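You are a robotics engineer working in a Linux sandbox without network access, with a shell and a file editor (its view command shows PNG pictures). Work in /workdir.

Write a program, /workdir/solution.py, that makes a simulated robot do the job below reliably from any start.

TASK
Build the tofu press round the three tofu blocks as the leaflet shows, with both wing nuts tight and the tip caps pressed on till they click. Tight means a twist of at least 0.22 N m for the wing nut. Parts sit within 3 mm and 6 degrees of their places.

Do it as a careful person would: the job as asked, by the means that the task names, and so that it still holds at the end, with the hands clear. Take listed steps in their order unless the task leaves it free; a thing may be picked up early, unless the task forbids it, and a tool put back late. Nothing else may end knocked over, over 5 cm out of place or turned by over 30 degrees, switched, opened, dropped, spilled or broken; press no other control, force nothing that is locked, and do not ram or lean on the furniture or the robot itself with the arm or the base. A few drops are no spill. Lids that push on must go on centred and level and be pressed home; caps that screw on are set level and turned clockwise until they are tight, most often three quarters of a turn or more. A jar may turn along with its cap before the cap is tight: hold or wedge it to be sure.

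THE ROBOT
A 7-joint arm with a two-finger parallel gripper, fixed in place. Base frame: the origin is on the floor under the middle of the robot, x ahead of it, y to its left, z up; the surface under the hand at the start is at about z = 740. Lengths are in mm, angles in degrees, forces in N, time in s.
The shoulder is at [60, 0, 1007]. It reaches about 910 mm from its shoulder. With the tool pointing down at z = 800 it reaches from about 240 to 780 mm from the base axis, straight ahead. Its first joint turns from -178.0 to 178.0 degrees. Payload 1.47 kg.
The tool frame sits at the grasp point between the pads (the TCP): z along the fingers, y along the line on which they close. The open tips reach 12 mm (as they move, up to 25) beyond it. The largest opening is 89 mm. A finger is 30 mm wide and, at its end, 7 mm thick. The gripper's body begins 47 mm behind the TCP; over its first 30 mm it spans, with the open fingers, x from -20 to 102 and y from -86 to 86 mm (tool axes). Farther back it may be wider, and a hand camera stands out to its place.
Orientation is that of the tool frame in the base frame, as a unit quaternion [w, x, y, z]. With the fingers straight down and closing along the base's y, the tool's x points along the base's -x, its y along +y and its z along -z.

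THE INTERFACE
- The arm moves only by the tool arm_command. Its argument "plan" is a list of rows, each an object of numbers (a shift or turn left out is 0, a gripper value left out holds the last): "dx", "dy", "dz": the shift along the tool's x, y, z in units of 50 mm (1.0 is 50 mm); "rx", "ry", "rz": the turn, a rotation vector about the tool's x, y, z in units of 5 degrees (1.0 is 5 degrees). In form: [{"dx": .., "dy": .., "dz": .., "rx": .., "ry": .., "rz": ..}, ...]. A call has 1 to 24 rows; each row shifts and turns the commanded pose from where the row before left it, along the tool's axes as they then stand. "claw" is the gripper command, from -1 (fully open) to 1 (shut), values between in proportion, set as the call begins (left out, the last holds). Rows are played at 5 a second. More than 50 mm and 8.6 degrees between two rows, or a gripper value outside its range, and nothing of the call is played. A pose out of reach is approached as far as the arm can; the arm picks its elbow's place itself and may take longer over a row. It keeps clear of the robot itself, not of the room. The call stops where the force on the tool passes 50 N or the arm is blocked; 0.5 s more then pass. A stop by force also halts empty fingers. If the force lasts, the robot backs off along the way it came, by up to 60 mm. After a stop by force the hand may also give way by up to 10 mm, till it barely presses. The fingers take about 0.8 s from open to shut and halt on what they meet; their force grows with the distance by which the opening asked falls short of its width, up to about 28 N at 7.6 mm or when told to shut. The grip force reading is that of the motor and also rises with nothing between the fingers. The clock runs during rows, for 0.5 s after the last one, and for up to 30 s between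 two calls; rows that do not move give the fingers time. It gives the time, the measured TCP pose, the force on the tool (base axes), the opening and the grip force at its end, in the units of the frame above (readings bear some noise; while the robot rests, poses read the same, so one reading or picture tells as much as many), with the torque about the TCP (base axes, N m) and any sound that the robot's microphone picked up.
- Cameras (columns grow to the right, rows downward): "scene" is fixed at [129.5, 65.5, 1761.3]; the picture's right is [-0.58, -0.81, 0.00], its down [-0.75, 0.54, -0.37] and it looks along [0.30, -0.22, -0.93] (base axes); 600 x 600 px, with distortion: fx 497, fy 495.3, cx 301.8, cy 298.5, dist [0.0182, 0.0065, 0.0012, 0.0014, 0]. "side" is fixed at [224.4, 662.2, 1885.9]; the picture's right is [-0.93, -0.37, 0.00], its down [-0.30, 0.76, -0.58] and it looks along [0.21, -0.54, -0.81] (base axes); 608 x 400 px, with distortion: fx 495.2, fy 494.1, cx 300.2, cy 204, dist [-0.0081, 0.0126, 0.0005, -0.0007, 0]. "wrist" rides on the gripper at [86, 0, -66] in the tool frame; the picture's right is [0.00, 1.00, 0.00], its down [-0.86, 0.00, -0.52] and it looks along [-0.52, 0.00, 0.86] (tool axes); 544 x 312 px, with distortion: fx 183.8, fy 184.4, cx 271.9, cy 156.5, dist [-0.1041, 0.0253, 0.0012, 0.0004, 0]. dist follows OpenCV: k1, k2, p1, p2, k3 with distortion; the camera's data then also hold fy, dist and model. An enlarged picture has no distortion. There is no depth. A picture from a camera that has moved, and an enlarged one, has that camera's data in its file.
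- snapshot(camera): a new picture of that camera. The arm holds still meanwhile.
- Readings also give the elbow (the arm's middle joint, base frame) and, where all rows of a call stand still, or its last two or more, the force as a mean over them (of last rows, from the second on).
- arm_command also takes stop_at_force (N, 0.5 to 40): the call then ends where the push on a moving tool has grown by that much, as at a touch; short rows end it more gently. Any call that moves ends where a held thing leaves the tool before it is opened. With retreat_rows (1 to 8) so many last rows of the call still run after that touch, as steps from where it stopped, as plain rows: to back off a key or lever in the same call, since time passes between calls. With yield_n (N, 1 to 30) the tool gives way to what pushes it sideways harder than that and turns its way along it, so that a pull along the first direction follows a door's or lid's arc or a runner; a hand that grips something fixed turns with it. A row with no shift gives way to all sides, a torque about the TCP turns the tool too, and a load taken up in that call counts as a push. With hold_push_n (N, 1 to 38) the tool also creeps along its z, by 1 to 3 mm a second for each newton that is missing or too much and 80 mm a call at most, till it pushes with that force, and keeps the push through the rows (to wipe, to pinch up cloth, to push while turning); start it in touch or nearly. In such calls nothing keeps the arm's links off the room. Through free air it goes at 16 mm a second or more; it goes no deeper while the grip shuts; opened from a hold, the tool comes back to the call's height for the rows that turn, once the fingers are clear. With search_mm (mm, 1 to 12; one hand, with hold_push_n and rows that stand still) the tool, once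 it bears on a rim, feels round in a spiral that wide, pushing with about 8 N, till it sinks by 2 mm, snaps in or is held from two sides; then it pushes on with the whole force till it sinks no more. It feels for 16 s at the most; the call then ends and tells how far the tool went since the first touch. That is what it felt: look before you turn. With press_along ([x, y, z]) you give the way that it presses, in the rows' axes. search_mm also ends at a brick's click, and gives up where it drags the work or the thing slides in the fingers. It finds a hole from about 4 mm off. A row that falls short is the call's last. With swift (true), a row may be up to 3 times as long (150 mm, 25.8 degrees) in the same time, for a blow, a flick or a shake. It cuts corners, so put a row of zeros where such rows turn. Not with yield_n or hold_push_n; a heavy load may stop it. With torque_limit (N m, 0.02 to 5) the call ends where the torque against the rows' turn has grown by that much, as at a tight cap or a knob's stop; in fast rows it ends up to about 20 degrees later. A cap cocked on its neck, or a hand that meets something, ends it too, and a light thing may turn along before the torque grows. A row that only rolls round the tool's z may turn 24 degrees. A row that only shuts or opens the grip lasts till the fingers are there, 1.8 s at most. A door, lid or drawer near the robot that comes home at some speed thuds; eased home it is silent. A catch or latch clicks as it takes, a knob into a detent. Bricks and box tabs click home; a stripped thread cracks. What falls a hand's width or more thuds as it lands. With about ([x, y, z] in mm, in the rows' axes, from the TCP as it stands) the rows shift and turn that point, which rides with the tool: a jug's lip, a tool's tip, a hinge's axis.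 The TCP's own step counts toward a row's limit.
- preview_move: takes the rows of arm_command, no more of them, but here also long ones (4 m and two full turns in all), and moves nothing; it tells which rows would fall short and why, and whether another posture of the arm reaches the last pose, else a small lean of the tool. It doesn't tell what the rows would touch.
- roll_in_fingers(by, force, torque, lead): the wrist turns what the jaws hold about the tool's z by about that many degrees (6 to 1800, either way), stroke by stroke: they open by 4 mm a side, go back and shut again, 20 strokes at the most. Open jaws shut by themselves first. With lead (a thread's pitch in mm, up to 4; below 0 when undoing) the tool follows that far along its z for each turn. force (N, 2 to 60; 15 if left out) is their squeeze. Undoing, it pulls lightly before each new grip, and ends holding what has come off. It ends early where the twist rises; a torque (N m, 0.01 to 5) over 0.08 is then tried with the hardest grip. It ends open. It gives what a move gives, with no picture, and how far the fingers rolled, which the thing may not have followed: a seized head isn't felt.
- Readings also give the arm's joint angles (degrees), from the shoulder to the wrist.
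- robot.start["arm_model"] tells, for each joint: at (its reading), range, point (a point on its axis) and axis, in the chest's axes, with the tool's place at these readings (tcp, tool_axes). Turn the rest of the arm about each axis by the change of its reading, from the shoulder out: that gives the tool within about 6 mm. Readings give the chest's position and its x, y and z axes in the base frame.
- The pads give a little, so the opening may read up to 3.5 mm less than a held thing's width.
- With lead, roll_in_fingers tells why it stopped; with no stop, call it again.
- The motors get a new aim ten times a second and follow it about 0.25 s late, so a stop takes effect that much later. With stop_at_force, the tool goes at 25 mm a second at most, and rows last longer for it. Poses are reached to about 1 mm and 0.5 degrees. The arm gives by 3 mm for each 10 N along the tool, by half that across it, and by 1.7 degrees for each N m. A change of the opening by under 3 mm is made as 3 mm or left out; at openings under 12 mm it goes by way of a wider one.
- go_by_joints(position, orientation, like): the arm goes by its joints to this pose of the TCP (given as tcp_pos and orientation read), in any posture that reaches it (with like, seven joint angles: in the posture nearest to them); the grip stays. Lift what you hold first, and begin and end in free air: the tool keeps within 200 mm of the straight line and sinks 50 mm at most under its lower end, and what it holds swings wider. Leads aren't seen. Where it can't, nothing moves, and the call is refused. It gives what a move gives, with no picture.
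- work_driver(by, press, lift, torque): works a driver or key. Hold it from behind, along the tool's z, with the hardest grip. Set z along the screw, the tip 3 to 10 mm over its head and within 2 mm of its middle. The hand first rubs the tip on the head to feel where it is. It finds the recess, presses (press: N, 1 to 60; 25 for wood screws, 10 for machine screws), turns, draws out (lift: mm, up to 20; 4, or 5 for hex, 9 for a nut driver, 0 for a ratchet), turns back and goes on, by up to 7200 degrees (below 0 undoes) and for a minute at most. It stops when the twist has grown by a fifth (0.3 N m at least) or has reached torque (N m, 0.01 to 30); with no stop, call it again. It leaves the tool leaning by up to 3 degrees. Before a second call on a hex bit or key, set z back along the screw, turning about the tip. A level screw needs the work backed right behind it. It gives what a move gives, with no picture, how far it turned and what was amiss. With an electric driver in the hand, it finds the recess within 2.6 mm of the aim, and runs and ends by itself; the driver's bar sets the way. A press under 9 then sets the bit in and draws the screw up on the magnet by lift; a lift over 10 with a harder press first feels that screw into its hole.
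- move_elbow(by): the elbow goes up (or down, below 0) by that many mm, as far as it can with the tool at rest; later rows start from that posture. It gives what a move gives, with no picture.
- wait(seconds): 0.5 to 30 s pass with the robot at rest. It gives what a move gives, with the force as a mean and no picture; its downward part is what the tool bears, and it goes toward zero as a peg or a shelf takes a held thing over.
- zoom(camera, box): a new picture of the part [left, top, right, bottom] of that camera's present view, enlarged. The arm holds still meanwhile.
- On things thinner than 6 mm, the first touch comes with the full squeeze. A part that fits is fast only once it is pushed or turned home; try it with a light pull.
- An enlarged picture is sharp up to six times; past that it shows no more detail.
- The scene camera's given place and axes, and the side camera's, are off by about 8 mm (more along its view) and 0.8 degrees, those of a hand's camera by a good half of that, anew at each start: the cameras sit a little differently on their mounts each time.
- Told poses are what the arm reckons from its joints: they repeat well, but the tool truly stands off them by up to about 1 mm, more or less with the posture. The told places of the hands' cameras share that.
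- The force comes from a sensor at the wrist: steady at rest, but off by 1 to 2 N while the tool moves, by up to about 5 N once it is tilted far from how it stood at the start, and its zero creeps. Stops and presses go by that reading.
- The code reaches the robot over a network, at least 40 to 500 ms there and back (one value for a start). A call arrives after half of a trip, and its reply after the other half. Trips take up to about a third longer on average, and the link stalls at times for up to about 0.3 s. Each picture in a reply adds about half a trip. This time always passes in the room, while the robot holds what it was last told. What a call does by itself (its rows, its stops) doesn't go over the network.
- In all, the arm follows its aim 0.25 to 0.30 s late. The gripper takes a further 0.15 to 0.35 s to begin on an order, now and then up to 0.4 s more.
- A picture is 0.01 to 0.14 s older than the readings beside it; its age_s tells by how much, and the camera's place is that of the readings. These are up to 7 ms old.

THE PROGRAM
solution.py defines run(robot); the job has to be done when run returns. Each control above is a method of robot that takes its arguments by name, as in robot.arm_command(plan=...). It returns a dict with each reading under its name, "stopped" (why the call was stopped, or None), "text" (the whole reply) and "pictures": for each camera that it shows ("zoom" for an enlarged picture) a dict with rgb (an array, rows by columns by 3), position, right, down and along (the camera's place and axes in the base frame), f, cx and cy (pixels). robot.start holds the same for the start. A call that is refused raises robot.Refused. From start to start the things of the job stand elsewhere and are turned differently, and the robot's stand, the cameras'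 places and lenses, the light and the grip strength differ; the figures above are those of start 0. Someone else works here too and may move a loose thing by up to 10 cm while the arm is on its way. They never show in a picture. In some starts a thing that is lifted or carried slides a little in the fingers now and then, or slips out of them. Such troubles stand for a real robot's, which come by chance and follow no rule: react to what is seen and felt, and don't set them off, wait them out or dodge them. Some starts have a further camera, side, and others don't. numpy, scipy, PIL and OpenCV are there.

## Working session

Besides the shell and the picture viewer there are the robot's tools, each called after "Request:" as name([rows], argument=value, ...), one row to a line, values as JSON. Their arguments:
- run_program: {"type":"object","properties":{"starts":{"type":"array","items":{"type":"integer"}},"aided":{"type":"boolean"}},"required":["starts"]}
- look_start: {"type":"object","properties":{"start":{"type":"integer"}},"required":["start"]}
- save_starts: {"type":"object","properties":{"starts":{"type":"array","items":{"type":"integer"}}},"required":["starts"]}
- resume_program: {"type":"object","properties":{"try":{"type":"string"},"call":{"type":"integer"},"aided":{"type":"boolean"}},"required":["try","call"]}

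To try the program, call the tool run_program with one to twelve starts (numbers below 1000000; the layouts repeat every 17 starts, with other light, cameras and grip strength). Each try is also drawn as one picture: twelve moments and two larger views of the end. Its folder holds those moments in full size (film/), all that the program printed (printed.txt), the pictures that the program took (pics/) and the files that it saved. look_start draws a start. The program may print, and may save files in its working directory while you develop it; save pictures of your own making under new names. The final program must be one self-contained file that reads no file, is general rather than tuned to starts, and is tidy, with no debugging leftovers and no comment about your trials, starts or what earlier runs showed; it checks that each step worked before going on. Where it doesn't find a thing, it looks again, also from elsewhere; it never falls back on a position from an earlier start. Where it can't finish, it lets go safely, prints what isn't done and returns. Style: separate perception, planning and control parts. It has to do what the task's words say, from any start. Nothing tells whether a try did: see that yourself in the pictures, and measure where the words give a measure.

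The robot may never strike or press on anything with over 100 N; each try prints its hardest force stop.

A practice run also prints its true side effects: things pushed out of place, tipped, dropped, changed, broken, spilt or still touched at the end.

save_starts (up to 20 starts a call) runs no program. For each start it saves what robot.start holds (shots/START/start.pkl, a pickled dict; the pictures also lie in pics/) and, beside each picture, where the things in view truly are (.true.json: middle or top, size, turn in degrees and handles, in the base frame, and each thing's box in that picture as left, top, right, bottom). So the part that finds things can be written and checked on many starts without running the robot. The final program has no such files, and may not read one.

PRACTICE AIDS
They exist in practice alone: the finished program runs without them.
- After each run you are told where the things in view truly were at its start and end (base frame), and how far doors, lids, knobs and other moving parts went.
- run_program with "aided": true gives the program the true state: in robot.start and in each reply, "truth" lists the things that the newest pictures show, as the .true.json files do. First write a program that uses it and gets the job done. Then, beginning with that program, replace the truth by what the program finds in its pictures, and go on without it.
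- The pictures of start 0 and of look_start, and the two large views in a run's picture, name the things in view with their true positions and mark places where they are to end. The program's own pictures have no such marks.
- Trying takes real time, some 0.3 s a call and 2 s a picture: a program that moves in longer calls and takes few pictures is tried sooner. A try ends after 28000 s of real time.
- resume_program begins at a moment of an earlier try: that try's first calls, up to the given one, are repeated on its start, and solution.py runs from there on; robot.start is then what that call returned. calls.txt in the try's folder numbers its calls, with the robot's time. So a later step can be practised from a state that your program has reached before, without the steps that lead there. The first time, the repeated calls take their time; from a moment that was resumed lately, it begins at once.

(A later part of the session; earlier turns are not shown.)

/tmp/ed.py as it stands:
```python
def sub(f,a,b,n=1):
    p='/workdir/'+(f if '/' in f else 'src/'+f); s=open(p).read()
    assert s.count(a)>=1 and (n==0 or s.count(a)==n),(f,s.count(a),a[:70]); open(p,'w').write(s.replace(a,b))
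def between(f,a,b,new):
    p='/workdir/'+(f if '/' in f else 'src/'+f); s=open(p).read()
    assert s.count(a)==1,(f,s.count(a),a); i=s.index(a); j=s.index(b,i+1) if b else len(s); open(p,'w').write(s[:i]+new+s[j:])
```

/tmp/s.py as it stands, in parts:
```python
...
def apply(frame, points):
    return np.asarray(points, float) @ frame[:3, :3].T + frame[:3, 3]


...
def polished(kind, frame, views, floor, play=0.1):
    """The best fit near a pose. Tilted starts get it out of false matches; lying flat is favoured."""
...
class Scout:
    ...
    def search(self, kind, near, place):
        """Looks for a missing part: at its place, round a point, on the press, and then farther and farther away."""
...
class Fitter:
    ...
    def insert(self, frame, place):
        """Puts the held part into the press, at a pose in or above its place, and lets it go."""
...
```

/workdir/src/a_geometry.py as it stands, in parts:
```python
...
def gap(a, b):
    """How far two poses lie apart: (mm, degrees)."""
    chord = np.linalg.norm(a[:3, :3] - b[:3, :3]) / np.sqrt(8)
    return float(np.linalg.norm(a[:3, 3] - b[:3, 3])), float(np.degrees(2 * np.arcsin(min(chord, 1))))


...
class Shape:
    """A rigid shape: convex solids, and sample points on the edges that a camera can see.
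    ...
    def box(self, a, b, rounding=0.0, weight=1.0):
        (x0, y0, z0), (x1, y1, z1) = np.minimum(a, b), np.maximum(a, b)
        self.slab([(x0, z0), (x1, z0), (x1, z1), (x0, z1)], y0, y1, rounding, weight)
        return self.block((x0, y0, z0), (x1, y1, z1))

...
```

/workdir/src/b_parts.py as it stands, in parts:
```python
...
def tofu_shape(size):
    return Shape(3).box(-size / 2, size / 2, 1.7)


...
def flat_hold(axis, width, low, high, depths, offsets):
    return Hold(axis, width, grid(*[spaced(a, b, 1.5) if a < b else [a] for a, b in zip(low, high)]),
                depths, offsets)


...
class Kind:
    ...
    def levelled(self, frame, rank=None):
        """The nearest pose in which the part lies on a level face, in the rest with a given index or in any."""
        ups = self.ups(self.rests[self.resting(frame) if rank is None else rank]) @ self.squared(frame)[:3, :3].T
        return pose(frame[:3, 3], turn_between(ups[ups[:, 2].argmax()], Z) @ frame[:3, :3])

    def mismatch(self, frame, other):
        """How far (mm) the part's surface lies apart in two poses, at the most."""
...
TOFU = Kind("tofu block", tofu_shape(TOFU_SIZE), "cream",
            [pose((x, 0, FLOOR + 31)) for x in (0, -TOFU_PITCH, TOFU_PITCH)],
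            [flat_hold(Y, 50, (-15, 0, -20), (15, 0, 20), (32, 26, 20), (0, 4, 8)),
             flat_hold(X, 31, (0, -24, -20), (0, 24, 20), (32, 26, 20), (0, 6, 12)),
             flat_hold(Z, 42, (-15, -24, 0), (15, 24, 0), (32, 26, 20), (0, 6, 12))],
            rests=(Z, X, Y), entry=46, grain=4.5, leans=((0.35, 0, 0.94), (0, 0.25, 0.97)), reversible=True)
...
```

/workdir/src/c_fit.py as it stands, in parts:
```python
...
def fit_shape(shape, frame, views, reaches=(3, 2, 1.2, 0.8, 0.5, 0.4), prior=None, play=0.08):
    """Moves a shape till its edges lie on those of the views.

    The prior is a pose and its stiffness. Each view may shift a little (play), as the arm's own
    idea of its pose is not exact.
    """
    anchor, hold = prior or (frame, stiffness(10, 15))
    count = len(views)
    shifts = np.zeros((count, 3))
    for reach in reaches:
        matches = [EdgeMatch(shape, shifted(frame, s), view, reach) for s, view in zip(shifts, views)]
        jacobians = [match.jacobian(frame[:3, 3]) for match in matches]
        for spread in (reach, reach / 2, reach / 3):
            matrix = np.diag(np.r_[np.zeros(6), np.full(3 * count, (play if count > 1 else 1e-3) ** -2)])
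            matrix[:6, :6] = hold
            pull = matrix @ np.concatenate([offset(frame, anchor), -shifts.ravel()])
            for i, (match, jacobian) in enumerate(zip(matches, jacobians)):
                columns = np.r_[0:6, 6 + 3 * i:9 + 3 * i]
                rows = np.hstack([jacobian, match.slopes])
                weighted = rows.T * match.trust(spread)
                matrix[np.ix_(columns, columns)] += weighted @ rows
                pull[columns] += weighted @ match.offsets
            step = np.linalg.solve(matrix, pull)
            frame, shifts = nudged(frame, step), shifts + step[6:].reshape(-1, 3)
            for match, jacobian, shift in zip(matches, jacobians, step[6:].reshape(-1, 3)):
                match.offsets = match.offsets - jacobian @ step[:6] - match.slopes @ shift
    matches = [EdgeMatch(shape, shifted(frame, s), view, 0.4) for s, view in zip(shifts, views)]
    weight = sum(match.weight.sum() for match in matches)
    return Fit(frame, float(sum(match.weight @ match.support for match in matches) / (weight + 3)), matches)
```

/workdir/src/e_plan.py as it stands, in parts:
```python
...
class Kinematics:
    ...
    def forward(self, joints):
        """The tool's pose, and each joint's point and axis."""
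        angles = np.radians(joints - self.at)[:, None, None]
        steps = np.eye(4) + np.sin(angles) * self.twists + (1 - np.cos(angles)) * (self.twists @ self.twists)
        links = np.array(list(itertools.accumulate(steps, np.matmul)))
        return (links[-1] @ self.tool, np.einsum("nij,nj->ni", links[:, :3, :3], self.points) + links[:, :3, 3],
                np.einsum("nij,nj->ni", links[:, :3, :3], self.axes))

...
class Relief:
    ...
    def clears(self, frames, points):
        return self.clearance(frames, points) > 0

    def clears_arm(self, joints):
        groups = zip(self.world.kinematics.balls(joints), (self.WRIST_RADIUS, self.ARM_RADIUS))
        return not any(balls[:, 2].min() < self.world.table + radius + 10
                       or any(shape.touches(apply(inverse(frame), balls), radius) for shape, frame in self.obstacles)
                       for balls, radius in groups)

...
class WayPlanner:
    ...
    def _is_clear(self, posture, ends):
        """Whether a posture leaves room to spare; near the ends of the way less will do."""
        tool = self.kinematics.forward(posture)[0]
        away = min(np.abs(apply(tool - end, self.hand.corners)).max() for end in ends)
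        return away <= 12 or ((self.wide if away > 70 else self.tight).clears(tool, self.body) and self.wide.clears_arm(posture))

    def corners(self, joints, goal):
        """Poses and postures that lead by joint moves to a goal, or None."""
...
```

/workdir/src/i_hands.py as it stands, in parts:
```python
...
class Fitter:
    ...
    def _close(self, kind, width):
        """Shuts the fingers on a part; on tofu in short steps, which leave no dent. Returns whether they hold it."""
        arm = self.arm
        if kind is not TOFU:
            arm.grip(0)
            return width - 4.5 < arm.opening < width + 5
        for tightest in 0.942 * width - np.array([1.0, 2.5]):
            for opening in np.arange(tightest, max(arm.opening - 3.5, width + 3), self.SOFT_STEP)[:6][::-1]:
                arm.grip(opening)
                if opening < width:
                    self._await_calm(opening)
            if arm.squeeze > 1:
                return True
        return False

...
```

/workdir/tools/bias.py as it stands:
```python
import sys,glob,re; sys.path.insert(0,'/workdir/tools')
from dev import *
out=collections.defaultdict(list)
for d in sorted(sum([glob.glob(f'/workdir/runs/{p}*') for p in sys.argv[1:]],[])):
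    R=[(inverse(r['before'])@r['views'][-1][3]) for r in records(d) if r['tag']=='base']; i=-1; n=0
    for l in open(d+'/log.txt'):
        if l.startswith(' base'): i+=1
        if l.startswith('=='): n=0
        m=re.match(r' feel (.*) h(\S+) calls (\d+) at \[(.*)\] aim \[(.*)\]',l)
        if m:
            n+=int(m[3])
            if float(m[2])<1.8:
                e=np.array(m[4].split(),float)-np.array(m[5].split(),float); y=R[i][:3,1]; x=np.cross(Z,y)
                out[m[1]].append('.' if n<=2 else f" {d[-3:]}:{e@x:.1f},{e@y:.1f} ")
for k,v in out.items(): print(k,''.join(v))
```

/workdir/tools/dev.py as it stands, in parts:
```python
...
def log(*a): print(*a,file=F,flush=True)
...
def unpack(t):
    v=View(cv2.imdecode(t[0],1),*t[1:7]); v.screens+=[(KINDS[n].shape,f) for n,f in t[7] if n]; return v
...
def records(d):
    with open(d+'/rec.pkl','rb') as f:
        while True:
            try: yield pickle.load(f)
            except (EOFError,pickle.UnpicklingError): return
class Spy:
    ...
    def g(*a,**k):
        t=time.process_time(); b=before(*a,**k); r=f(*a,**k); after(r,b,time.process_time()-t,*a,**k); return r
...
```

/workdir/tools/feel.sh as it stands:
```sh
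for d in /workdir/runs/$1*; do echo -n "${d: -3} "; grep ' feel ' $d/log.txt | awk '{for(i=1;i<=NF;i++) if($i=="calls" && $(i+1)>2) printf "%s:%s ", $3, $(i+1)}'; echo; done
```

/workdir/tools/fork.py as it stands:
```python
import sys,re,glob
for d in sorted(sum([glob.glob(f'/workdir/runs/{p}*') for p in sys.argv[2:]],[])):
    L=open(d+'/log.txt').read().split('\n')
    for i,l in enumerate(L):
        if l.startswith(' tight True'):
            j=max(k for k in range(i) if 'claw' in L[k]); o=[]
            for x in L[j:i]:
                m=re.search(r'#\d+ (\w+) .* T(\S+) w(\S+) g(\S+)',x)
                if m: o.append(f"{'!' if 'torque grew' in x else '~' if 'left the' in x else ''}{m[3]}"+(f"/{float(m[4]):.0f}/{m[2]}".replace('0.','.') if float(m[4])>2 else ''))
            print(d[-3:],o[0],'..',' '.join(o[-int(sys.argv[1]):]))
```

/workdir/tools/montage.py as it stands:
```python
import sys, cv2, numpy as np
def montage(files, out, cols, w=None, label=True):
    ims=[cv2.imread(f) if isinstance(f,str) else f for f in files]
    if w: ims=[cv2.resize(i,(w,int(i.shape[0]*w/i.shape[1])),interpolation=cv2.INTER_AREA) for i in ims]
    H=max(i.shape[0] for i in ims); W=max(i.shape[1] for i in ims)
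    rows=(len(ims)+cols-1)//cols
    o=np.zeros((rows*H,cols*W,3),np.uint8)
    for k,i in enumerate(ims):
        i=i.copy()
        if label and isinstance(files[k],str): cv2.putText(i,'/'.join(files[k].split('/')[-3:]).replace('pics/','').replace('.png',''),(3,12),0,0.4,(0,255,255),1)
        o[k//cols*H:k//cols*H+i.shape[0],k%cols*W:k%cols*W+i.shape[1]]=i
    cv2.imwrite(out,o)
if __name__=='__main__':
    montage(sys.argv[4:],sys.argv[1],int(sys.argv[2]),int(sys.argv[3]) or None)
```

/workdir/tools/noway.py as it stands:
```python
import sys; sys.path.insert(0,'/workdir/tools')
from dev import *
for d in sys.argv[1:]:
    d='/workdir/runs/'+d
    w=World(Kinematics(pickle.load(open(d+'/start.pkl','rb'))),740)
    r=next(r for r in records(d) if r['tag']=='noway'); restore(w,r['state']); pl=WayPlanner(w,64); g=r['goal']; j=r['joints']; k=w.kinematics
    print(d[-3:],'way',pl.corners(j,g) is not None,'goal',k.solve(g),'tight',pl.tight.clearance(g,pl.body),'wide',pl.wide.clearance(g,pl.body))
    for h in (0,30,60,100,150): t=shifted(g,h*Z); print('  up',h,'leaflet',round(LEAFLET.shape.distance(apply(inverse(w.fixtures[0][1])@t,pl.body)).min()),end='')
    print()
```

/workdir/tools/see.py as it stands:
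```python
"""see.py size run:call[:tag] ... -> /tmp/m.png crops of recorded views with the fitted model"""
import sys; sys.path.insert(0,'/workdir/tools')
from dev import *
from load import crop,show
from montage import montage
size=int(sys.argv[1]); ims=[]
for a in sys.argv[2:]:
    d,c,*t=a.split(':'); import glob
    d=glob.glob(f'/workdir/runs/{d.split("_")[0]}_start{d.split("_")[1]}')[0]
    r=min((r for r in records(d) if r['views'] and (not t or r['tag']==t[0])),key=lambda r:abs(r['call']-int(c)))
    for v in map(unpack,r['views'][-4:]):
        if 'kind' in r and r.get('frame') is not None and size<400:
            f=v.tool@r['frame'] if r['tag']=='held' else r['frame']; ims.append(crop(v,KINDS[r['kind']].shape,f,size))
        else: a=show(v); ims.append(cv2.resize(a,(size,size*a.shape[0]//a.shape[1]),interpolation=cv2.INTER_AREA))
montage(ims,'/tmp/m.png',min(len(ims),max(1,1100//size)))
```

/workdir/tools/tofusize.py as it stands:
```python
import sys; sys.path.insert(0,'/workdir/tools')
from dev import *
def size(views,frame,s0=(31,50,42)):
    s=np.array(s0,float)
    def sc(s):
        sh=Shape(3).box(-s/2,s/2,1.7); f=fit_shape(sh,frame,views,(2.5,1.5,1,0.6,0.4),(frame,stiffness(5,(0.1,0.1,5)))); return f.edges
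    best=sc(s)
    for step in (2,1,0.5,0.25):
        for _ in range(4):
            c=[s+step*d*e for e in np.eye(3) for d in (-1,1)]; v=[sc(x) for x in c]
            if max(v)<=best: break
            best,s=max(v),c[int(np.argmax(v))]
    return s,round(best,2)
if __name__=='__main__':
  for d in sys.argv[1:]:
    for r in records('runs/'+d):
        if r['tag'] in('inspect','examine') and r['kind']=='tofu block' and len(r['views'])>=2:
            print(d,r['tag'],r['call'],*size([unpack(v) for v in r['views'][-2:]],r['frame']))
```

Request:
run_program(starts=[138,142,143,144,145,146])

```text
start 138: the program ran to its end; ended at 1634 s after 1056 calls; force stops 0; side effects: none; picture: runs/032_start138/film.png
truly, at the start (base frame, mm): tofu press base middle [425.0, -18.0, 815.0], turned -11.0 degrees; drain plate middle [407.0, -199.0, 755.0], turned 159.0 degrees; tofu block middle [535.0, -215.0, 771.0], turned 70.0 degrees; tofu block middle [539.0, -306.0, 771.0], turned -18.0 degrees; tofu block middle [673.0, -302.0, 761.0], turned 113.0 degrees; long wall middle [468.0, 295.0, 780.0], turned -79.0 degrees; short wall middle [350.0, 272.0, 780.0], turned -79.0 degrees; long wall middle [527.0, 307.0, 780.0], turned -79.0 degrees; short wall middle [409.0, 284.0, 780.0], turned -79.0 degrees; press block middle [438.0, -378.0, 766.0], turned 0.0 degrees; cross bar middle [291.0, 260.0, 764.0], turned -79.0 degrees; nylon washer middle [239.0, -200.0, 751.0], turned 161.0 degrees; nylon washer middle [421.0, -300.0, 754.0], turned -53.0 degrees; wing nut middle [341.0, -465.0, 750.0], turned 114.0 degrees; tip cap middle [295.0, -283.0, 758.0], turned -103.0 degrees; wing nut middle [249.0, -449.0, 752.0], turned -71.0 degrees
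truly, at the end (base frame, mm): tofu press base middle [425.0, -18.0, 815.0], turned -11.0 degrees; drain plate middle [425.0, -18.0, 761.0], turned 169.0 degrees; tofu block middle [426.0, -18.0, 787.0], turned 169.0 degrees; tofu block middle [458.0, -24.0, 787.0], turned -11.0 degrees; tofu block middle [393.0, -12.0, 787.0], turned -11.0 degrees; long wall middle [432.0, 15.0, 786.0], turned 169.0 degrees; short wall middle [482.0, -29.0, 786.0], turned -101.0 degrees; long wall middle [419.0, -52.0, 786.0], turned 169.0 degrees; short wall middle [368.0, -7.0, 786.0], turned -101.0 degrees; press block middle [426.0, -18.0, 824.0], turned -11.0 degrees; cross bar middle [425.0, -18.0, 846.0], turned 169.0 degrees; nylon washer middle [521.0, -36.0, 856.0], turned 168.0 degrees; nylon washer middle [328.0, 0.0, 856.0], turned -32.0 degrees; wing nut middle [329.0, 0.0, 870.0], turned 86.0 degrees; tip cap middle [522.0, -37.0, 890.0], turned -42.0 degrees; wing nut middle [522.0, -37.0, 870.0], turned -96.0 degrees
The press is built: both wing nuts are tight and both caps have clicked on.
real 2877 cpu 122 calls 1056 MB 476

start 142: the program ran to its end; ended at 1788 s after 1008 calls; force stops 0; side effects: none; picture: runs/032_start142/film.png
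truly, at the start (base frame, mm): tofu press base middle [397.0, 339.0, 815.0], turned 28.0 degrees; drain plate middle [521.0, 162.0, 755.0], turned -78.0 degrees; tofu block middle [784.0, 282.0, 761.0], turned -40.0 degrees; tofu block middle [686.0, 281.0, 767.0], turned 84.0 degrees; tofu block middle [595.0, 305.0, 771.0], turned -112.0 degrees; long wall middle [204.0, 623.0, 780.0], turned -56.0 degrees; short wall middle [105.0, 555.0, 780.0], turned -56.0 degrees; long wall middle [253.0, 657.0, 780.0], turned -56.0 degrees; short wall middle [154.0, 589.0, 780.0], turned -56.0 degrees; press block middle [648.0, 113.0, 766.0], turned 45.0 degrees; cross bar middle [55.0, 521.0, 764.0], turned -56.0 degrees; nylon washer middle [498.0, 11.0, 754.0], turned 130.0 degrees; nylon washer middle [479.0, 71.0, 754.0], turned -159.0 degrees; wing nut middle [395.0, 110.0, 760.0], turned 45.0 degrees; tip cap middle [679.0, 68.0, 758.0], turned -114.0 degrees; wing nut middle [568.0, -76.0, 750.0], turned -164.0 degrees
truly, at the end (base frame, mm): tofu press base middle [397.0, 339.0, 815.0], turned 28.0 degrees; drain plate middle [396.0, 339.0, 761.0], turned -152.0 degrees; tofu block middle [427.0, 355.0, 787.0], turned -152.0 degrees; tofu block middle [368.0, 324.0, 787.0], turned -152.0 degrees; tofu block middle [397.0, 338.0, 787.0], turned -152.0 degrees; long wall middle [413.0, 309.0, 786.0], turned -152.0 degrees; short wall middle [346.0, 312.0, 786.0], turned -62.0 degrees; long wall middle [381.0, 369.0, 786.0], turned -152.0 degrees; short wall middle [449.0, 366.0, 786.0], turned -62.0 degrees; press block middle [398.0, 340.0, 824.0], turned 28.0 degrees; cross bar middle [396.0, 339.0, 846.0], turned -152.0 degrees; nylon washer middle [484.0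, 384.0, 856.0], turned -110.0 degrees; nylon washer middle [311.0, 293.0, 856.0], turned -114.0 degrees; wing nut middle [310.0, 293.0, 870.0], turned 139.0 degrees; tip cap middle [484.0, 385.0, 890.0], turned -72.0 degrees; wing nut middle [484.0, 385.0, 870.0], turned -73.0 degrees
The press is built: both wing nuts are tight and both caps have clicked on.
real 2928 cpu 131 calls 1008 MB 462

start 143: the program ran to its end; ended at 1103 s after 729 calls; force stops 0; side effects: none; picture: runs/032_start143/film.png
truly, at the start (base frame, mm): tofu press base middle [384.0, 358.0, 815.0], turned 175.0 degrees; drain plate middle [596.0, 235.0, 755.0], turned -45.0 degrees; tofu block middle [692.0, 351.0, 766.0], turned -56.0 degrees; tofu block middle [617.0, 325.0, 771.0], turned -106.0 degrees; tofu block middle [781.0, 223.0, 771.0], turned 85.0 degrees; long wall middle [237.0, 661.0, 780.0], turned -54.0 degrees; short wall middle [139.0, 592.0, 780.0], turned -54.0 degrees; long wall middle [286.0, 696.0, 780.0], turned -54.0 degrees; short wall middle [188.0, 627.0, 780.0], turned -54.0 degrees; press block middle [689.0, 52.0, 763.0], turned -119.0 degrees; cross bar middle [90.0, 557.0, 764.0], turned -54.0 degrees; nylon washer middle [489.0, 180.0, 754.0], turned 78.0 degrees; nylon washer middle [537.0, 22.0, 754.0], turned 78.0 degrees; wing nut middle [534.0, 204.0, 760.0], turned -47.0 degrees; tip cap middle [570.0, -26.0, 748.0], turned 132.0 degrees; wing nut middle [591.0, 148.0, 760.0], turned 151.0 degrees
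truly, at the end (base frame, mm): tofu press base middle [384.0, 358.0, 815.0], turned 175.0 degrees; drain plate middle [384.0, 358.0, 761.0], turned -5.0 degrees; tofu block middle [416.0, 356.0, 787.0], turned 175.0 degrees; tofu block middle [384.0, 358.0, 787.0], turned 175.0 degrees; tofu block middle [595.0, 278.0, 771.0], turned 120.0 degrees; long wall middle [237.0, 661.0, 780.0], turned -54.0 degrees; short wall middle [139.0, 592.0, 780.0], turned -54.0 degrees; long wall middle [286.0, 696.0, 780.0], turned -54.0 degrees; short wall middle [188.0, 627.0, 780.0], turned -54.0 degrees; press block middle [689.0, 52.0, 763.0], turned -119.0 degrees; cross bar middle [90.0, 557.0, 764.0], turned -54.0 degrees; nylon washer middle [489.0, 180.0, 754.0], turned 78.0 degrees; nylon washer middle [537.0, 22.0, 754.0], turned 78.0 degrees; wing nut middle [534.0, 204.0, 760.0], turned -46.0 degrees; tip cap middle [570.0, -26.0, 748.0], turned 132.0 degrees; wing nut middle [591.0, 148.0, 760.0], turned 151.0 degrees
Stopped: the tofu block was not found. Not built in: tofu block, long wall, long wall, short wall, short wall, press block, cross bar, nylon washer, nylon washer, wing nut, wing nut, tip cap, tip cap.
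real 1668 cpu 270 calls 729 MB 382

start 144: the program ran to its end; ended at 1572 s after 1033 calls; force stops 0; side effects: none; picture: runs/032_start144/film.png
truly, at the start (base frame, mm): tofu press base middle [422.0, -128.0, 815.0], turned -158.0 degrees; drain plate middle [487.0, -354.0, 755.0], turned -90.0 degrees; tofu block middle [656.0, -331.0, 761.0], turned 159.0 degrees; tofu block middle [686.0, -472.0, 761.0], turned -93.0 degrees; tofu block middle [560.0, -395.0, 771.0], turned -171.0 degrees; long wall middle [546.0, 240.0, 780.0], turned -72.0 degrees; short wall middle [431.0, 204.0, 780.0], turned -72.0 degrees; long wall middle [603.0, 259.0, 780.0], turned -72.0 degrees; short wall middle [488.0, 222.0, 780.0], turned -72.0 degrees; press block middle [493.0, -566.0, 762.0], turned -117.0 degrees; cross bar middle [346.0, 195.0, 762.0], turned -57.0 degrees; nylon washer middle [421.0, -305.0, 754.0], turned 125.0 degrees; nylon washer middle [361.0, -559.0, 744.0], turned -19.0 degrees; wing nut middle [314.0, -312.0, 760.0], turned -17.0 degrees; tip cap middle [391.0, -444.0, 758.0], turned -113.0 degrees; wing nut middle [309.0, -396.0, 760.0], turned -171.0 degrees
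truly, at the end (base frame, mm): tofu press base middle [422.0, -128.0, 815.0], turned -158.0 degrees; drain plate middle [422.0, -128.0, 761.0], turned 22.0 degrees; tofu block middle [392.0, -140.0, 787.0], turned -157.0 degrees; tofu block middle [452.0, -115.0, 787.0], turned -158.0 degrees; tofu block middle [422.0, -128.0, 787.0], turned -158.0 degrees; long wall middle [435.0, -159.0, 786.0], turned -158.0 degrees; short wall middle [368.0, -150.0, 786.0], turned 113.0 degrees; long wall middle [409.0, -97.0, 786.0], turned -158.0 degrees; short wall middle [475.0, -106.0, 786.0], turned 112.0 degrees; press block middle [422.0, -128.0, 824.0], turned 22.0 degrees; cross bar middle [422.0, -128.0, 846.0], turned -158.0 degrees; nylon washer middle [333.0, -165.0, 856.0], turned 128.0 degrees; nylon washer middle [513.0, -90.0, 856.0], turned 22.0 degrees; wing nut middle [332.0, -165.0, 870.0], turned 51.0 degrees; tip cap middle [332.0, -165.0, 890.0], turned -76.0 degrees; wing nut middle [513.0, -91.0, 870.0], turned -114.0 degrees
The press is built: both wing nuts are tight and both caps have clicked on.
real 2739 cpu 106 calls 1033 MB 374

start 145: the program ran to its end; ended at 2235 s after 1147 calls; force stops 0; side effects: none; picture: runs/032_start145/film.png
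truly, at the start (base frame, mm): tofu press base middle [523.0, -190.0, 815.0], turned -90.0 degrees; drain plate middle [454.0, -391.0, 755.0], turned 50.0 degrees; tofu block middle [642.0, -351.0, 761.0], turned -41.0 degrees; tofu block middle [728.0, -482.0, 761.0], turned 41.0 degrees; tofu block middle [541.0, -623.0, 755.0], turned -99.0 degrees; long wall middle [516.0, 131.0, 780.0], turned -89.0 degrees; short wall middle [396.0, 128.0, 780.0], turned -89.0 degrees; long wall middle [576.0, 133.0, 780.0], turned -89.0 degrees; short wall middle [456.0, 130.0, 780.0], turned -89.0 degrees; press block middle [488.0, -528.0, 766.0], turned 0.0 degrees; cross bar middle [336.0, 127.0, 764.0], turned -89.0 degrees; nylon washer middle [336.0, -386.0, 754.0], turned 33.0 degrees; nylon washer middle [287.0, -366.0, 750.0], turned -42.0 degrees; wing nut middle [316.0, -458.0, 760.0], turned -5.0 degrees; tip cap middle [464.0, -598.0, 748.0], turned 2.0 degrees; wing nut middle [346.0, -560.0, 760.0], turned -17.0 degrees
truly, at the end (base frame, mm): tofu press base middle [523.0, -190.0, 815.0], turned -90.0 degrees; drain plate middle [522.0, -190.0, 761.0], turned 90.0 degrees; tofu block middle [522.0, -190.0, 787.0], turned -89.0 degrees; tofu block middle [522.0, -157.0, 787.0], turned 91.0 degrees; tofu block middle [522.0, -223.0, 787.0], turned 91.0 degrees; long wall middle [556.0, -190.0, 786.0], turned 91.0 degrees; short wall middle [523.0, -247.0, 786.0], turned -180.0 degrees; long wall middle [489.0, -190.0, 786.0], turned 91.0 degrees; short wall middle [522.0, -132.0, 786.0], turned -179.0 degrees; press block middle [523.0, -190.0, 824.0], turned -89.0 degrees; cross bar middle [523.0, -190.0, 846.0], turned 90.0 degrees; nylon washer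 middle [522.0, -91.0, 856.0], turned 77.0 degrees; nylon washer middle [523.0, -288.0, 856.0], turned -64.0 degrees; wing nut middle [523.0, -288.0, 870.0], turned 50.0 degrees; tip cap middle [522.0, -92.0, 890.0], turned 79.0 degrees; wing nut middle [522.0, -92.0, 870.0], turned 57.0 degrees
The press is built: both wing nuts are tight and both caps have clicked on.
real 3563 cpu 128 calls 1147 MB 471

start 146: the program ran to its end; ended at 1466 s after 972 calls; force stops 0; side effects: none; picture: runs/032_start146/film.png
truly, at the start (base frame, mm): tofu press base middle [533.0, -24.0, 815.0], turned 31.0 degrees; drain plate middle [488.0, -255.0, 755.0], turned -90.0 degrees; tofu block middle [627.0, -211.0, 768.0], turned 79.0 degrees; tofu block middle [545.0, -464.0, 761.0], turned -93.0 degrees; tofu block middle [663.0, -387.0, 761.0], turned 112.0 degrees; long wall middle [537.0, 313.0, 780.0], turned -94.0 degrees; short wall middle [417.0, 320.0, 780.0], turned -94.0 degrees; long wall middle [597.0, 309.0, 780.0], turned -94.0 degrees; short wall middle [477.0, 317.0, 780.0], turned -94.0 degrees; press block middle [313.0, -453.0, 763.0], turned 151.0 degrees; cross bar middle [357.0, 324.0, 764.0], turned -94.0 degrees; nylon washer middle [316.0, -202.0, 754.0], turned -11.0 degrees; nylon washer middle [471.0, -407.0, 754.0], turned -115.0 degrees; wing nut middle [365.0, -312.0, 760.0], turned 154.0 degrees; tip cap middle [425.0, -198.0, 758.0], turned -1.0 degrees; wing nut middle [316.0, -346.0, 760.0], turned 94.0 degrees
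truly, at the end (base frame, mm): tofu press base middle [533.0, -24.0, 815.0], turned 31.0 degrees; drain plate middle [532.0, -25.0, 761.0], turned 31.0 degrees; tofu block middle [533.0, -24.0, 787.0], turned 32.0 degrees; tofu block middle [504.0, -42.0, 787.0], turned 31.0 degrees; tofu block middle [562.0, -7.0, 787.0], turned 31.0 degrees; long wall middle [550.0, -53.0, 786.0], turned -149.0 degrees; short wall middle [483.0, -55.0, 786.0], turned 122.0 degrees; long wall middle [515.0, 5.0, 786.0], turned -149.0 degrees; short wall middle [582.0, 6.0, 786.0], turned 122.0 degrees; press block middle [533.0, -25.0, 824.0], turned -149.0 degrees; cross bar middle [533.0, -25.0, 846.0], turned -148.0 degrees; nylon washer middle [449.0, -75.0, 856.0], turned 17.0 degrees; nylon washer middle [617.0, 27.0, 856.0], turned -75.0 degrees; wing nut middle [616.0, 27.0, 870.0], turned -98.0 degrees; tip cap middle [616.0, 27.0, 890.0], turned 36.0 degrees; wing nut middle [449.0, -75.0, 870.0], turned 54.0 degrees
The press is built: both wing nuts are tight and both caps have clicked on.
real 2485 cpu 104 calls 972 MB 362
```

```bash
cd /workdir && python tools/sb.py 032; bash tools/feel.sh 032
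```

```text
032_138 |T noway@237x2 stage@281
032_142 |T stage@252
032_143 |T stage@202x2 moved@303 refused@618 a move was refused (it found no@618 short@622 refused@671 a move was refused (it found no@671 refused@707 a move was refused (it found no@707 lost@723
032_144 |T stage@250 |W moved@622x2
032_145 |T stage@204x2 |C stage@1081
032_146 
138 wall:8 wall:5 wall:4 bar:4 
142 
143 
144 
145 wall:8 wall:8 wall:19 bar:8 
146 cap:3 
```

```bash
cd /workdir; n=$(grep -n '#303 ' runs/032_start143/log.txt | head -1 | cut -d: -f1); n=$(grep -n 'has moved' runs/032_start143/log.txt | head -1 | cut -d: -f1); sed -n "$((n-50)),$((n+150))p" runs/032_start143/log.txt | grep -v '^  #' | cut -c1-150 | head -24; grep -E 'noway|plan tofu' runs/032_start138/log.txt | awk 'NR>2' | cut -c1-110 | awk '/plan/||NR%4==2'; python tools/see.py 600 032_143:303:inspect
```

```text
 inspect tofu block 0.67 (781.5 222.9 771.4 y-95.3 t0.0) moved 0.4
 plan tofu block (778.9 223.1 785.9 y-5.3 t10.0v) load[ 0.   -0.   14.96] w31 open45 0.5s
 glance d[ 0.01 -0.12  0.  ] r[-0.   -0.01 -0.  ]
 held tofu block 0.72 d[-0.42  0.09 -0.29] r[-0.   -1.28 -0.02] 0.0s
 carried True [ 18.  30.  10. 108.  -8.  32.   3.]
 held tofu block 0.64 d[-0.05  0.03 -0.  ] r[-0. -0. -0.] 0.0s
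 SETBACK the tofu block needs another grip
== tofu block [33.  0.]
 inspect tofu block 0.27 (594.2 278.8 771.1 y-59.7 t0.0) moved 1.1
 inspect tofu block 0.30 (594.6 278.3 770.6 y-59.6 t3.5) moved 2.9
 SETBACK the tofu block has moved
== search tofu block [594.47 277.82 771.12]
 find tofu block (594.6 278.7 769.2 y-59.9 t3.4)0.54 3s
 inspect tofu block 0.27 (594.3 278.9 771.1 y-59.7 t0.0) moved 4.1
 inspect tofu block 0.31 (594.8 278.2 770.2 y-59.7 t3.3) moved 1.5
 find tofu block (594.7 278.5 769.2 y-59.7 t3.5)0.50 15s
 inspect tofu block 0.28 (594.3 278.8 771.1 y-59.7 t0.0) moved 4.2
 inspect tofu block 0.30 (594.7 278.2 770.2 y-59.6 t3.4) moved 1.2
 find tofu block (594.7 278.5 769.2 y-59.7 t3.5)0.50 19s
 inspect tofu block 0.27 (594.2 278.9 771.2 y-59.7 t0.0) moved 4.3
 inspect tofu block 0.31 (594.7 278.2 770.3 y-59.6 t3.4) moved 1.3
 find tofu block (595.8 276.9 769.7 y-60.2 t0.0)0.44 5s
 inspect tofu block 0.26 (594.2 278.8 770.8 y-59.7 t0.0) moved 3.0
 inspect tofu block 0.30 (594.7 278.4 770.5 y-59.7 t3.5) moved 4.3
 plan tofu block (675.0 -306.5 772.6 y-67.1 t5.0v) load[-4.   -0.   11.62] w50 open64 2.1s
 noway [ -32.   22.    1.  119.   72.   17. -115.] (676.5 -310.0 815.5 y-67.1 t5.0v)
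 plan tofu block (673.8 -303.7 784.8 y-67.1 t5.0v) load[ 0.   -0.   23.49] w50 open64 0.4s
 noway [-28.   5.  -7. 119.  40.  28. -82.] (674.8 -306.2 815.8 y-67.1 t5.0v)
 plan tofu block (673.1 -301.7 773.8 y-157.1 t0.0v) load[ 0.  -0.  12.4] w31 open45 0.4s
 plan tofu block (525.0 -267.3 781.7 y-119.8 t0.0v) load[ 0.   -0.   10.39] w50 open64 0.0s
```

View /tmp/m.png

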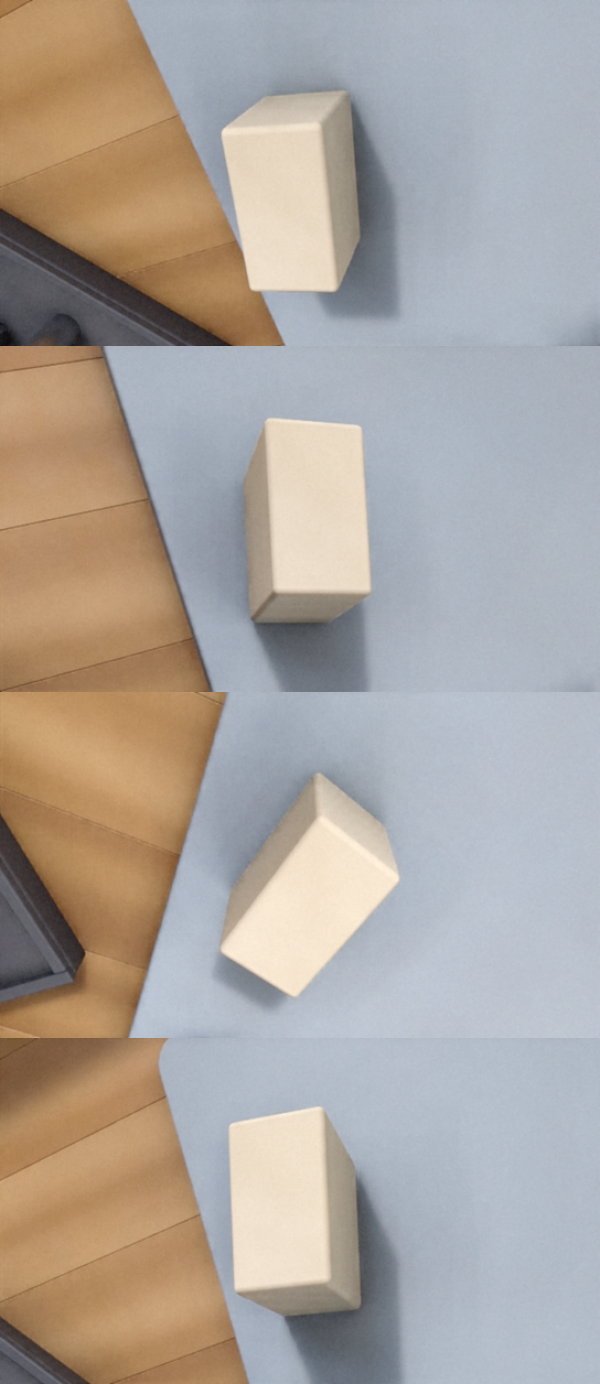

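```bash
cd /workdir && cat > tools/dents.py <<'E'
import sys,glob,re; sys.path.insert(0,'/workdir/tools')
from tofusize import *
for d in sorted(sum([glob.glob(f'/workdir/runs/{p}*') for p in sys.argv[1:]],[])):
    o=[]
    for r in records(d):
        if r['tag']=='step' and r['kind']=='long wall': break
        if r['tag'] in('examine',) and r['kind']=='tofu block' and len(r['views'])>=2 and len(o)<3:
            s,e=size([unpack(v) for v in r['views'][-2:]],r['frame']); o.append('%.1f/%.1f'%tuple(s[:2]))
    print(d[-3:],*o,flush=True)
E
cat > tools/grips.py <<'E'
import sys,re,glob
for d in sorted(sum([glob.glob(f'/workdir/runs/{p}*') for p in sys.argv[2:]],[])):
    on=False
    for l in open(d+'/log.txt'):
        if l.startswith(' plan'): m=re.search(r' w(\d+)',l); on='tofu' in l and m and m[1]==sys.argv[1]; o=None
        elif on and l.startswith(' glance'): o=[]
        elif on and o is not None and l.startswith('  #'):
            c=re.search(r"'claw': (\S+)\}",l); m=re.search(r' w(\S+) g(\S+)',l)
            if c or o: o.append((f"[{44.4*(1-float(c[1])):.0f}]" if c else '')+f"{m[1]}/{float(m[2]):.0f}")
        elif on and o and l.startswith((' held',' SETB')): print(d[-3:],*o[2:]); on=False
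E
python - <<'E'
import sys; sys.path.insert(0,'/workdir/tools')
from tofusize import *
for r in records('runs/032_start143'):
    if r['tag']=='inspect' and r['kind']=='tofu block' and 150<r['call']<=303: print(r['call'],*size([unpack(v) for v in r['views'][-2:]],r['frame']))
E
python tools/grips.py 31 028 029 031 032 | cut -c1-150
```

```text
178 [31.25 50.   41.5 ] 0.71
209 [31.   50.   41.25] 0.61
258 [31.   50.   41.75] 0.69
125 [34]34.0/0 [31]30.8/0 [28]28.1/3 28.3/2 28.3/3 28.1/3 28.1/3
126 [34]33.9/0 [31]30.7/0 [28]28.2/3 28.2/3 28.2/2 28.2/3 28.2/3
126 [34]33.9/0 [31]31.4/0 [28]28.8/2 28.8/2 28.8/2 28.8/2 28.8/2
127 [34]34.7/0 [31]30.8/0 [28]28.5/2 28.5/3 28.5/3 28.5/3 28.5/3
128 [34]34.5/0 [31]31.2/0 [28]28.3/2 28.3/2 28.3/2 28.3/3 28.3/2
131 [34]34.3/0 [31]31.2/0 [28]28.8/2 28.8/2 28.8/2 28.8/2 28.8/2
135 [34]35.0/0 [31]31.5/0 [28]28.9/2 28.9/2 28.9/2 28.9/2 28.9/2
139 [34]34.0/0 [31]31.2/0 [28]28.8/2 28.8/2 28.8/2 28.8/2 28.8/2
140 [34]34.5/0 [31]31.2/0 [28]28.9/2 28.9/2 28.9/2 28.9/2 28.9/2
140 [37]38.0/0 [34]34.8/0 [31]31.6/1 [28]29.6/3 29.6/3 29.6/3 29.2/2 29.2/2 29.2/2
138 [34]34.9/0 [31]30.7/0 [28]28.8/2 28.8/2 28.8/2 28.8/2 28.8/2
142 [34]34.1/0 [31]31.2/0 [28]28.8/2 28.8/2 28.8/2 28.8/2 28.8/2
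143 [34]34.8/0 [31]31.4/0 [28]28.1/3 28.1/2 28.1/3 28.1/3 28.1/3
143 [34]34.8/0 [31]31.4/0 [28]35.5/0 28.9/0 28.9/1 [33]32.9/0 [30]30.0/0 30.0/0 30.0/0 [27]26.3/2 26.3/2 26.3/2 26.3/3 26.3/3
144 [34]34.8/0 [31]30.7/0 [28]28.7/2 28.7/2 28.7/1 28.7/2 28.7/2
145 [34]35.0/0 [31]31.5/0 [28]24.3/14 28.9/1 28.9/2 28.9/2 28.9/2
```

```bash
cd /workdir && (timeout 560 python tools/dents.py 028 029 > /tmp/c0.txt 2>&1 & timeout 560 python tools/dents.py 031 032 > /tmp/c1.txt 2>&1; wait); cat /tmp/c0.txt /tmp/c1.txt
```

```text
124 31.2/50.8 31.8/50.2 31.8/49.8
125 30.8/50.8 31.2/50.2 31.5/50.5
126 31.0/50.0 32.5/50.2 31.2/50.0
127 30.8/50.2 31.0/50.5 31.2/50.2
128 31.5/50.2 31.5/50.0 31.8/50.5
129 31.0/50.2 31.5/50.2 31.2/50.2
130 31.0/50.5 31.5/50.2 31.5/50.2
131 31.0/50.5 31.2/50.2 31.8/50.5
132 31.0/50.2 31.2/50.2 31.5/50.2
133 30.8/50.2 31.0/50.2 31.0/50.2
134 30.8/50.2 31.5/50.2 31.5/50.2
135 31.0/50.8 31.0/50.2 31.2/50.5
136 30.8/50.2 31.2/50.5 31.5/50.5
137 31.5/50.0 31.8/50.2 31.2/50.0
138 30.8/50.5 33.2/50.5
139 31.2/51.0 31.2/50.2 31.8/50.2
140 31.2/50.5 31.2/50.2 31.8/50.5
141 30.8/50.2 31.2/50.2 31.2/50.2
138 30.8/50.5 31.5/50.5 31.5/50.2
142 31.0/50.8 31.2/50.5 31.5/50.5
143 31.0/50.2 31.2/50.2
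144 30.8/50.5 31.2/50.2 31.5/50.2
145 31.2/50.2 31.5/50.0 31.2/50.0
146 31.2/50.5 31.8/50.5 31.5/50.5
```

```bash
cd /workdir && python tools/grips.py 50 028 029 031 032 > /tmp/g50.txt; wc -l < /tmp/g50.txt; python - <<'E'
import re
calm=[]
for l in open('/tmp/g50.txt'):
    t=l.split(); v=[re.sub(r'\[.*\]','',x).split('/') for x in t[1:]]
    last=[(float(a),float(b)) for a,b in v[2:]]
    if max(b for a,b in last)>5 or max(abs(a-46.3) for a,b in last)>1.3: print(t[0],*t[2:9])
    else: calm.append(f'{v[1][0]}>{v[2][0]}/{v[2][1]}')
print(len(calm),*calm)
E
python tools/grips.py 42 028 029 031 032 | cut -c1-100
```

```text
82
124 [49]49.2/2 49.2/1 49.2/1 [46]45.2/2 45.6/3 45.6/3 45.2/3
124 [49]49.2/1 49.6/1 49.2/0 [46]48.8/7 46.8/2 46.8/2 46.8/2
124 [49]48.0/1 48.0/2 48.0/1 [46]45.6/3 45.6/2 45.6/2 45.6/3
124 [49]50.0/1 50.0/1 50.0/0 [46]46.8/2 46.4/2 46.4/2 46.4/2
125 [49]49.2/1 49.2/1 49.2/1 [46]46.5/2 46.5/2 46.5/2 46.0/1
125 [49]49.2/1 49.7/1 49.2/1 [46]46.0/3 46.5/3 46.5/2 46.0/2
125 [49]49.2/1 49.2/1 49.2/0 [46]46.5/2 46.5/3 46.5/3 46.5/2
126 [49]49.3/0 49.3/0 49.3/1 [46]46.1/2 46.1/2 46.1/3 46.1/3
126 [49]49.3/1 49.3/0 49.3/1 [46]46.1/3 46.1/2 46.1/3 46.1/2
126 [49]49.9/0 49.9/1 49.9/0 [46]46.1/3 46.1/4 46.1/3 46.1/2
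127 [49]49.9/1 49.9/1 49.5/1 [46]49.9/0 55.8/0 46.4/2 46.4/2
127 [49]49.1/1 49.1/1 49.5/1 [46]47.2/2 49.5/2 46.8/2 46.8/2
127 [49]49.9/0 49.9/0 49.9/0 [46]47.2/2 45.6/11 46.0/4 46.8/2
128 [49]49.1/1 49.1/1 49.1/2 [46]45.2/3 45.6/3 45.6/3 45.2/3
128 [49]49.1/1 49.1/2 49.1/1 [46]46.8/1 46.4/2 46.4/2 46.4/2
128 [49]49.7/0 49.7/0 49.7/0 [46]40.4/11 46.4/2 46.4/2 46.4/1
128 [49]49.1/1 49.1/1 49.1/1 [46]46.0/3 46.0/3 46.0/3 46.0/2
129 [49]49.2/0 49.2/0 49.2/1 [46]46.8/2 46.8/2 46.8/2 46.8/2
129 [49]49.2/1 49.2/1 49.2/1 [46]46.8/1 46.8/2 46.8/2 46.8/2
129 [49]50.0/0 50.0/1 50.0/1 [46]46.8/2 46.8/2 46.8/2 46.8/1
130 [49]49.2/1 49.2/1 49.2/1 [46]46.8/2 46.8/1 46.8/2 46.8/2
130 [49]50.0/1 50.0/1 50.0/1 [46]45.2/3 45.2/3 45.2/3 45.2/3
130 [49]49.2/1 49.2/1 49.2/0 [46]46.8/3 46.4/2 46.4/2 46.4/1
131 [49]49.2/1 49.2/1 49.2/1 [46]46.1/3 46.1/2 46.1/3 46.1/3Traceback (most recent call last):
  File "<stdin>", line 6, in <module>
ValueError: max() iterable argument is empty
```

```bash
cd /workdir && sed -n '/^class Shape/,/def line/p' src/a_geometry.py
```

```text
class Shape:
    """A rigid shape: convex solids, and sample points on the edges that a camera can see.

    An edge sample is a row: point, tangent, the normals of its two faces, the radius by which the
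    edge is rounded, its side (+1 or -1 on the outline of a cylinder, else 0) and its weight.
    """

    def __init__(self, spacing):
        self.spacing = spacing
        self.edges = np.zeros((0, 15))
        self.solids = []
        self.corners, self.cores = np.zeros((2, 0, 3))

    def _add(self, points, tangent, first, second, radius=0.0, side=0.0, weight=1.0):
        rows = np.zeros((len(points), 15))
        rows[:, 0:3], rows[:, 3:6], rows[:, 6:9], rows[:, 9:12] = points, tangent, first, second
        rows[:, 12], rows[:, 13], rows[:, 14] = radius, side, weight
        self.edges = np.vstack([self.edges, rows])

    def _along(self, a, b):
        count = max(1, int(round(np.linalg.norm(b - a) / self.spacing)))
        return a + np.outer((np.arange(count) + 0.5) / count, b - a)

    def _solid(self, normals, corners):
        normals = np.asarray(normals, float)
        self.solids.append((normals, (corners @ normals.T).max(0)))
        self.corners, self.cores = np.vstack([self.corners, corners]), np.vstack([self.cores, corners.mean(0)])

    def line(self, a, b, first, second, radius=0.0, weight=1.0):
```

```bash
cd /workdir && python - <<'E'
import sys; sys.path.insert(0,'/workdir/tools')
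from ed import *
sub('a_geometry.py',"""else 0) and its weight.
    \"\"\"

    def __init__(self, spacing):
        self.spacing = spacing
""","""else 0) and its weight.
    The slack is how far the edges of a soft thing may lie off.
    \"\"\"

    def __init__(self, spacing, slack=0.0):
        self.spacing, self.slack = spacing, slack
""")
sub('a_geometry.py',"A rigid shape: convex","A shape: convex")
sub('b_parts.py',"return Shape(3).box(-size / 2, size / 2, 1.7)","return Shape(3, slack=0.7).box(-size / 2, size / 2, 1.7)")
sub('c_fit.py',"view, 0.4) for s, view in zip(shifts, views)]","view, 0.4 + shape.slack) for s, view in zip(shifts, views)]")
sub('i_hands.py',"0.942 * width - np.array([1.0, 2.5])","0.92 * width + np.array([0.4, -0.9])")
sub('b_parts.py',"""             flat_hold(X, 31, (0, -24, -20), (0, 24, 20), (32, 26, 20), (0, 6, 12)),
             flat_hold(Z, 42, (-15, -24, 0), (15, 24, 0), (32, 26, 20), (0, 6, 12))],""","""             flat_hold(Z, 42, (-15, -24, 0), (15, 24, 0), (32, 26, 20), (0, 6, 12)),
             flat_hold(X, 31, (0, -24, -20), (0, 24, 20), (32, 26, 20), (0, 6, 12))],""")
E
cat > /tmp/t.py <<'E'
import sys,glob; sys.path.insert(0,'/workdir/tools')
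from dev import *
for d in sys.argv[1:]:
    o=[]
    for r in records('/workdir/runs/'+d):
        if r['tag']=='step' and r['kind']=='long wall' or len(o)>8: break
        if r['tag']=='inspect' and r['kind']=='tofu block':
            vs=[unpack(v) for v in r['views'][-2:]]; f=[]
            for s in (0,0.7): TOFU.shape.slack=s; f.append(d_detect.polished(TOFU,r['before'],vs,r['state']['table']))
            o.append(f"{f[0].score:.2f}>{f[1].score:.2f}({TOFU.mismatch(f[0].frame,f[1].frame):.1f} t{gap(TOFU.levelled(f[1].frame),f[1].frame)[1]:.0f})".replace('0.','.'))
    print(d[-3:],*o,flush=True)
E
(python /tmp/t.py 032_start143 029_start133 > /tmp/c0.txt 2>&1 & python /tmp/t.py 029_start131 031_start140 031_start141 029_start132 > /tmp/c1.txt 2>&1; wait); cat /tmp/c0.txt /tmp/c1.txt; python tools/noway.py 032_start138
```

```text
143 .62>.67(.0 t0) .67>.73(.0 t12) .60>.64(.0 t0) .67>.71(.0 t0) .30>.44(.0 t4) .31>.46(.0 t3) .30>.44(.0 t3) .31>.46(.0 t3) .30>.44(3.0 t0)
133 .58>.64(.0 t0) .62>.67(.0 t0) .66>.69(.0 t0) .63>.68(.0 t0) .63>.69(.0 t0) .00>.00(4.4 t0) .63>.67(.0 t0) .61>.66(.0 t0) .63>.68(.0 t0)
131 .64>.68(.0 t0) .63>.67(.0 t0) .00>.00(.0 t3) .70>.73(.0 t0) .70>.73(.0 t0) .57>.60(.0 t0) .69>.72(.0 t0) .60>.62(.0 t0)
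140 .68>.72(.0 t12) .69>.72(.0 t12) .66>.70(.0 t0) .58>.62(.0 t0) .63>.66(.0 t0)
141 .59>.62(.0 t0) .59>.62(.0 t0) .57>.60(.0 t17)
132 .59>.63(.0 t0) .70>.73(.0 t20) .57>.61(.0 t0) .65>.68(.0 t23) .57>.61(.0 t0)
138 way False goal [-27.73  60.86   0.    47.95   3.28  75.07  38.47] tight 48.937378 wide -192.14276
  up 0 leaflet 18  up 30 leaflet 19  up 60 leaflet 20  up 100 leaflet 20  up 150 leaflet 20
```

```bash
cd /workdir && python - <<'E'
import sys; sys.path.insert(0,'/workdir/tools')
from ed import *
between('e_plan.py',"    def _is_clear(self, posture, ends):","    def corners(",'''    def _is_clear(self, posture, ends):
        """Whether a posture leaves room to spare; near the ends of the way and straight above them less will do."""
        tool = self.kinematics.forward(posture)[0]
        apart = np.array([np.abs(apply(tool - end, self.hand.corners)).max(0) for end in ends])
        away, aside = apart.max(1).min(), apart[:, :2].max(1).min()
        relief = self.wide if away > 70 and aside > 30 else self.tight
        return away <= 12 or (relief.clears(tool, self.body) and self.wide.clears_arm(posture))

''')
E
python tools/noway.py 032_start138 | head -1
```

```text
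138 way True goal [-27.73  60.86   0.    47.95   3.28  75.07  38.47] tight 48.937378 wide -192.14276
```

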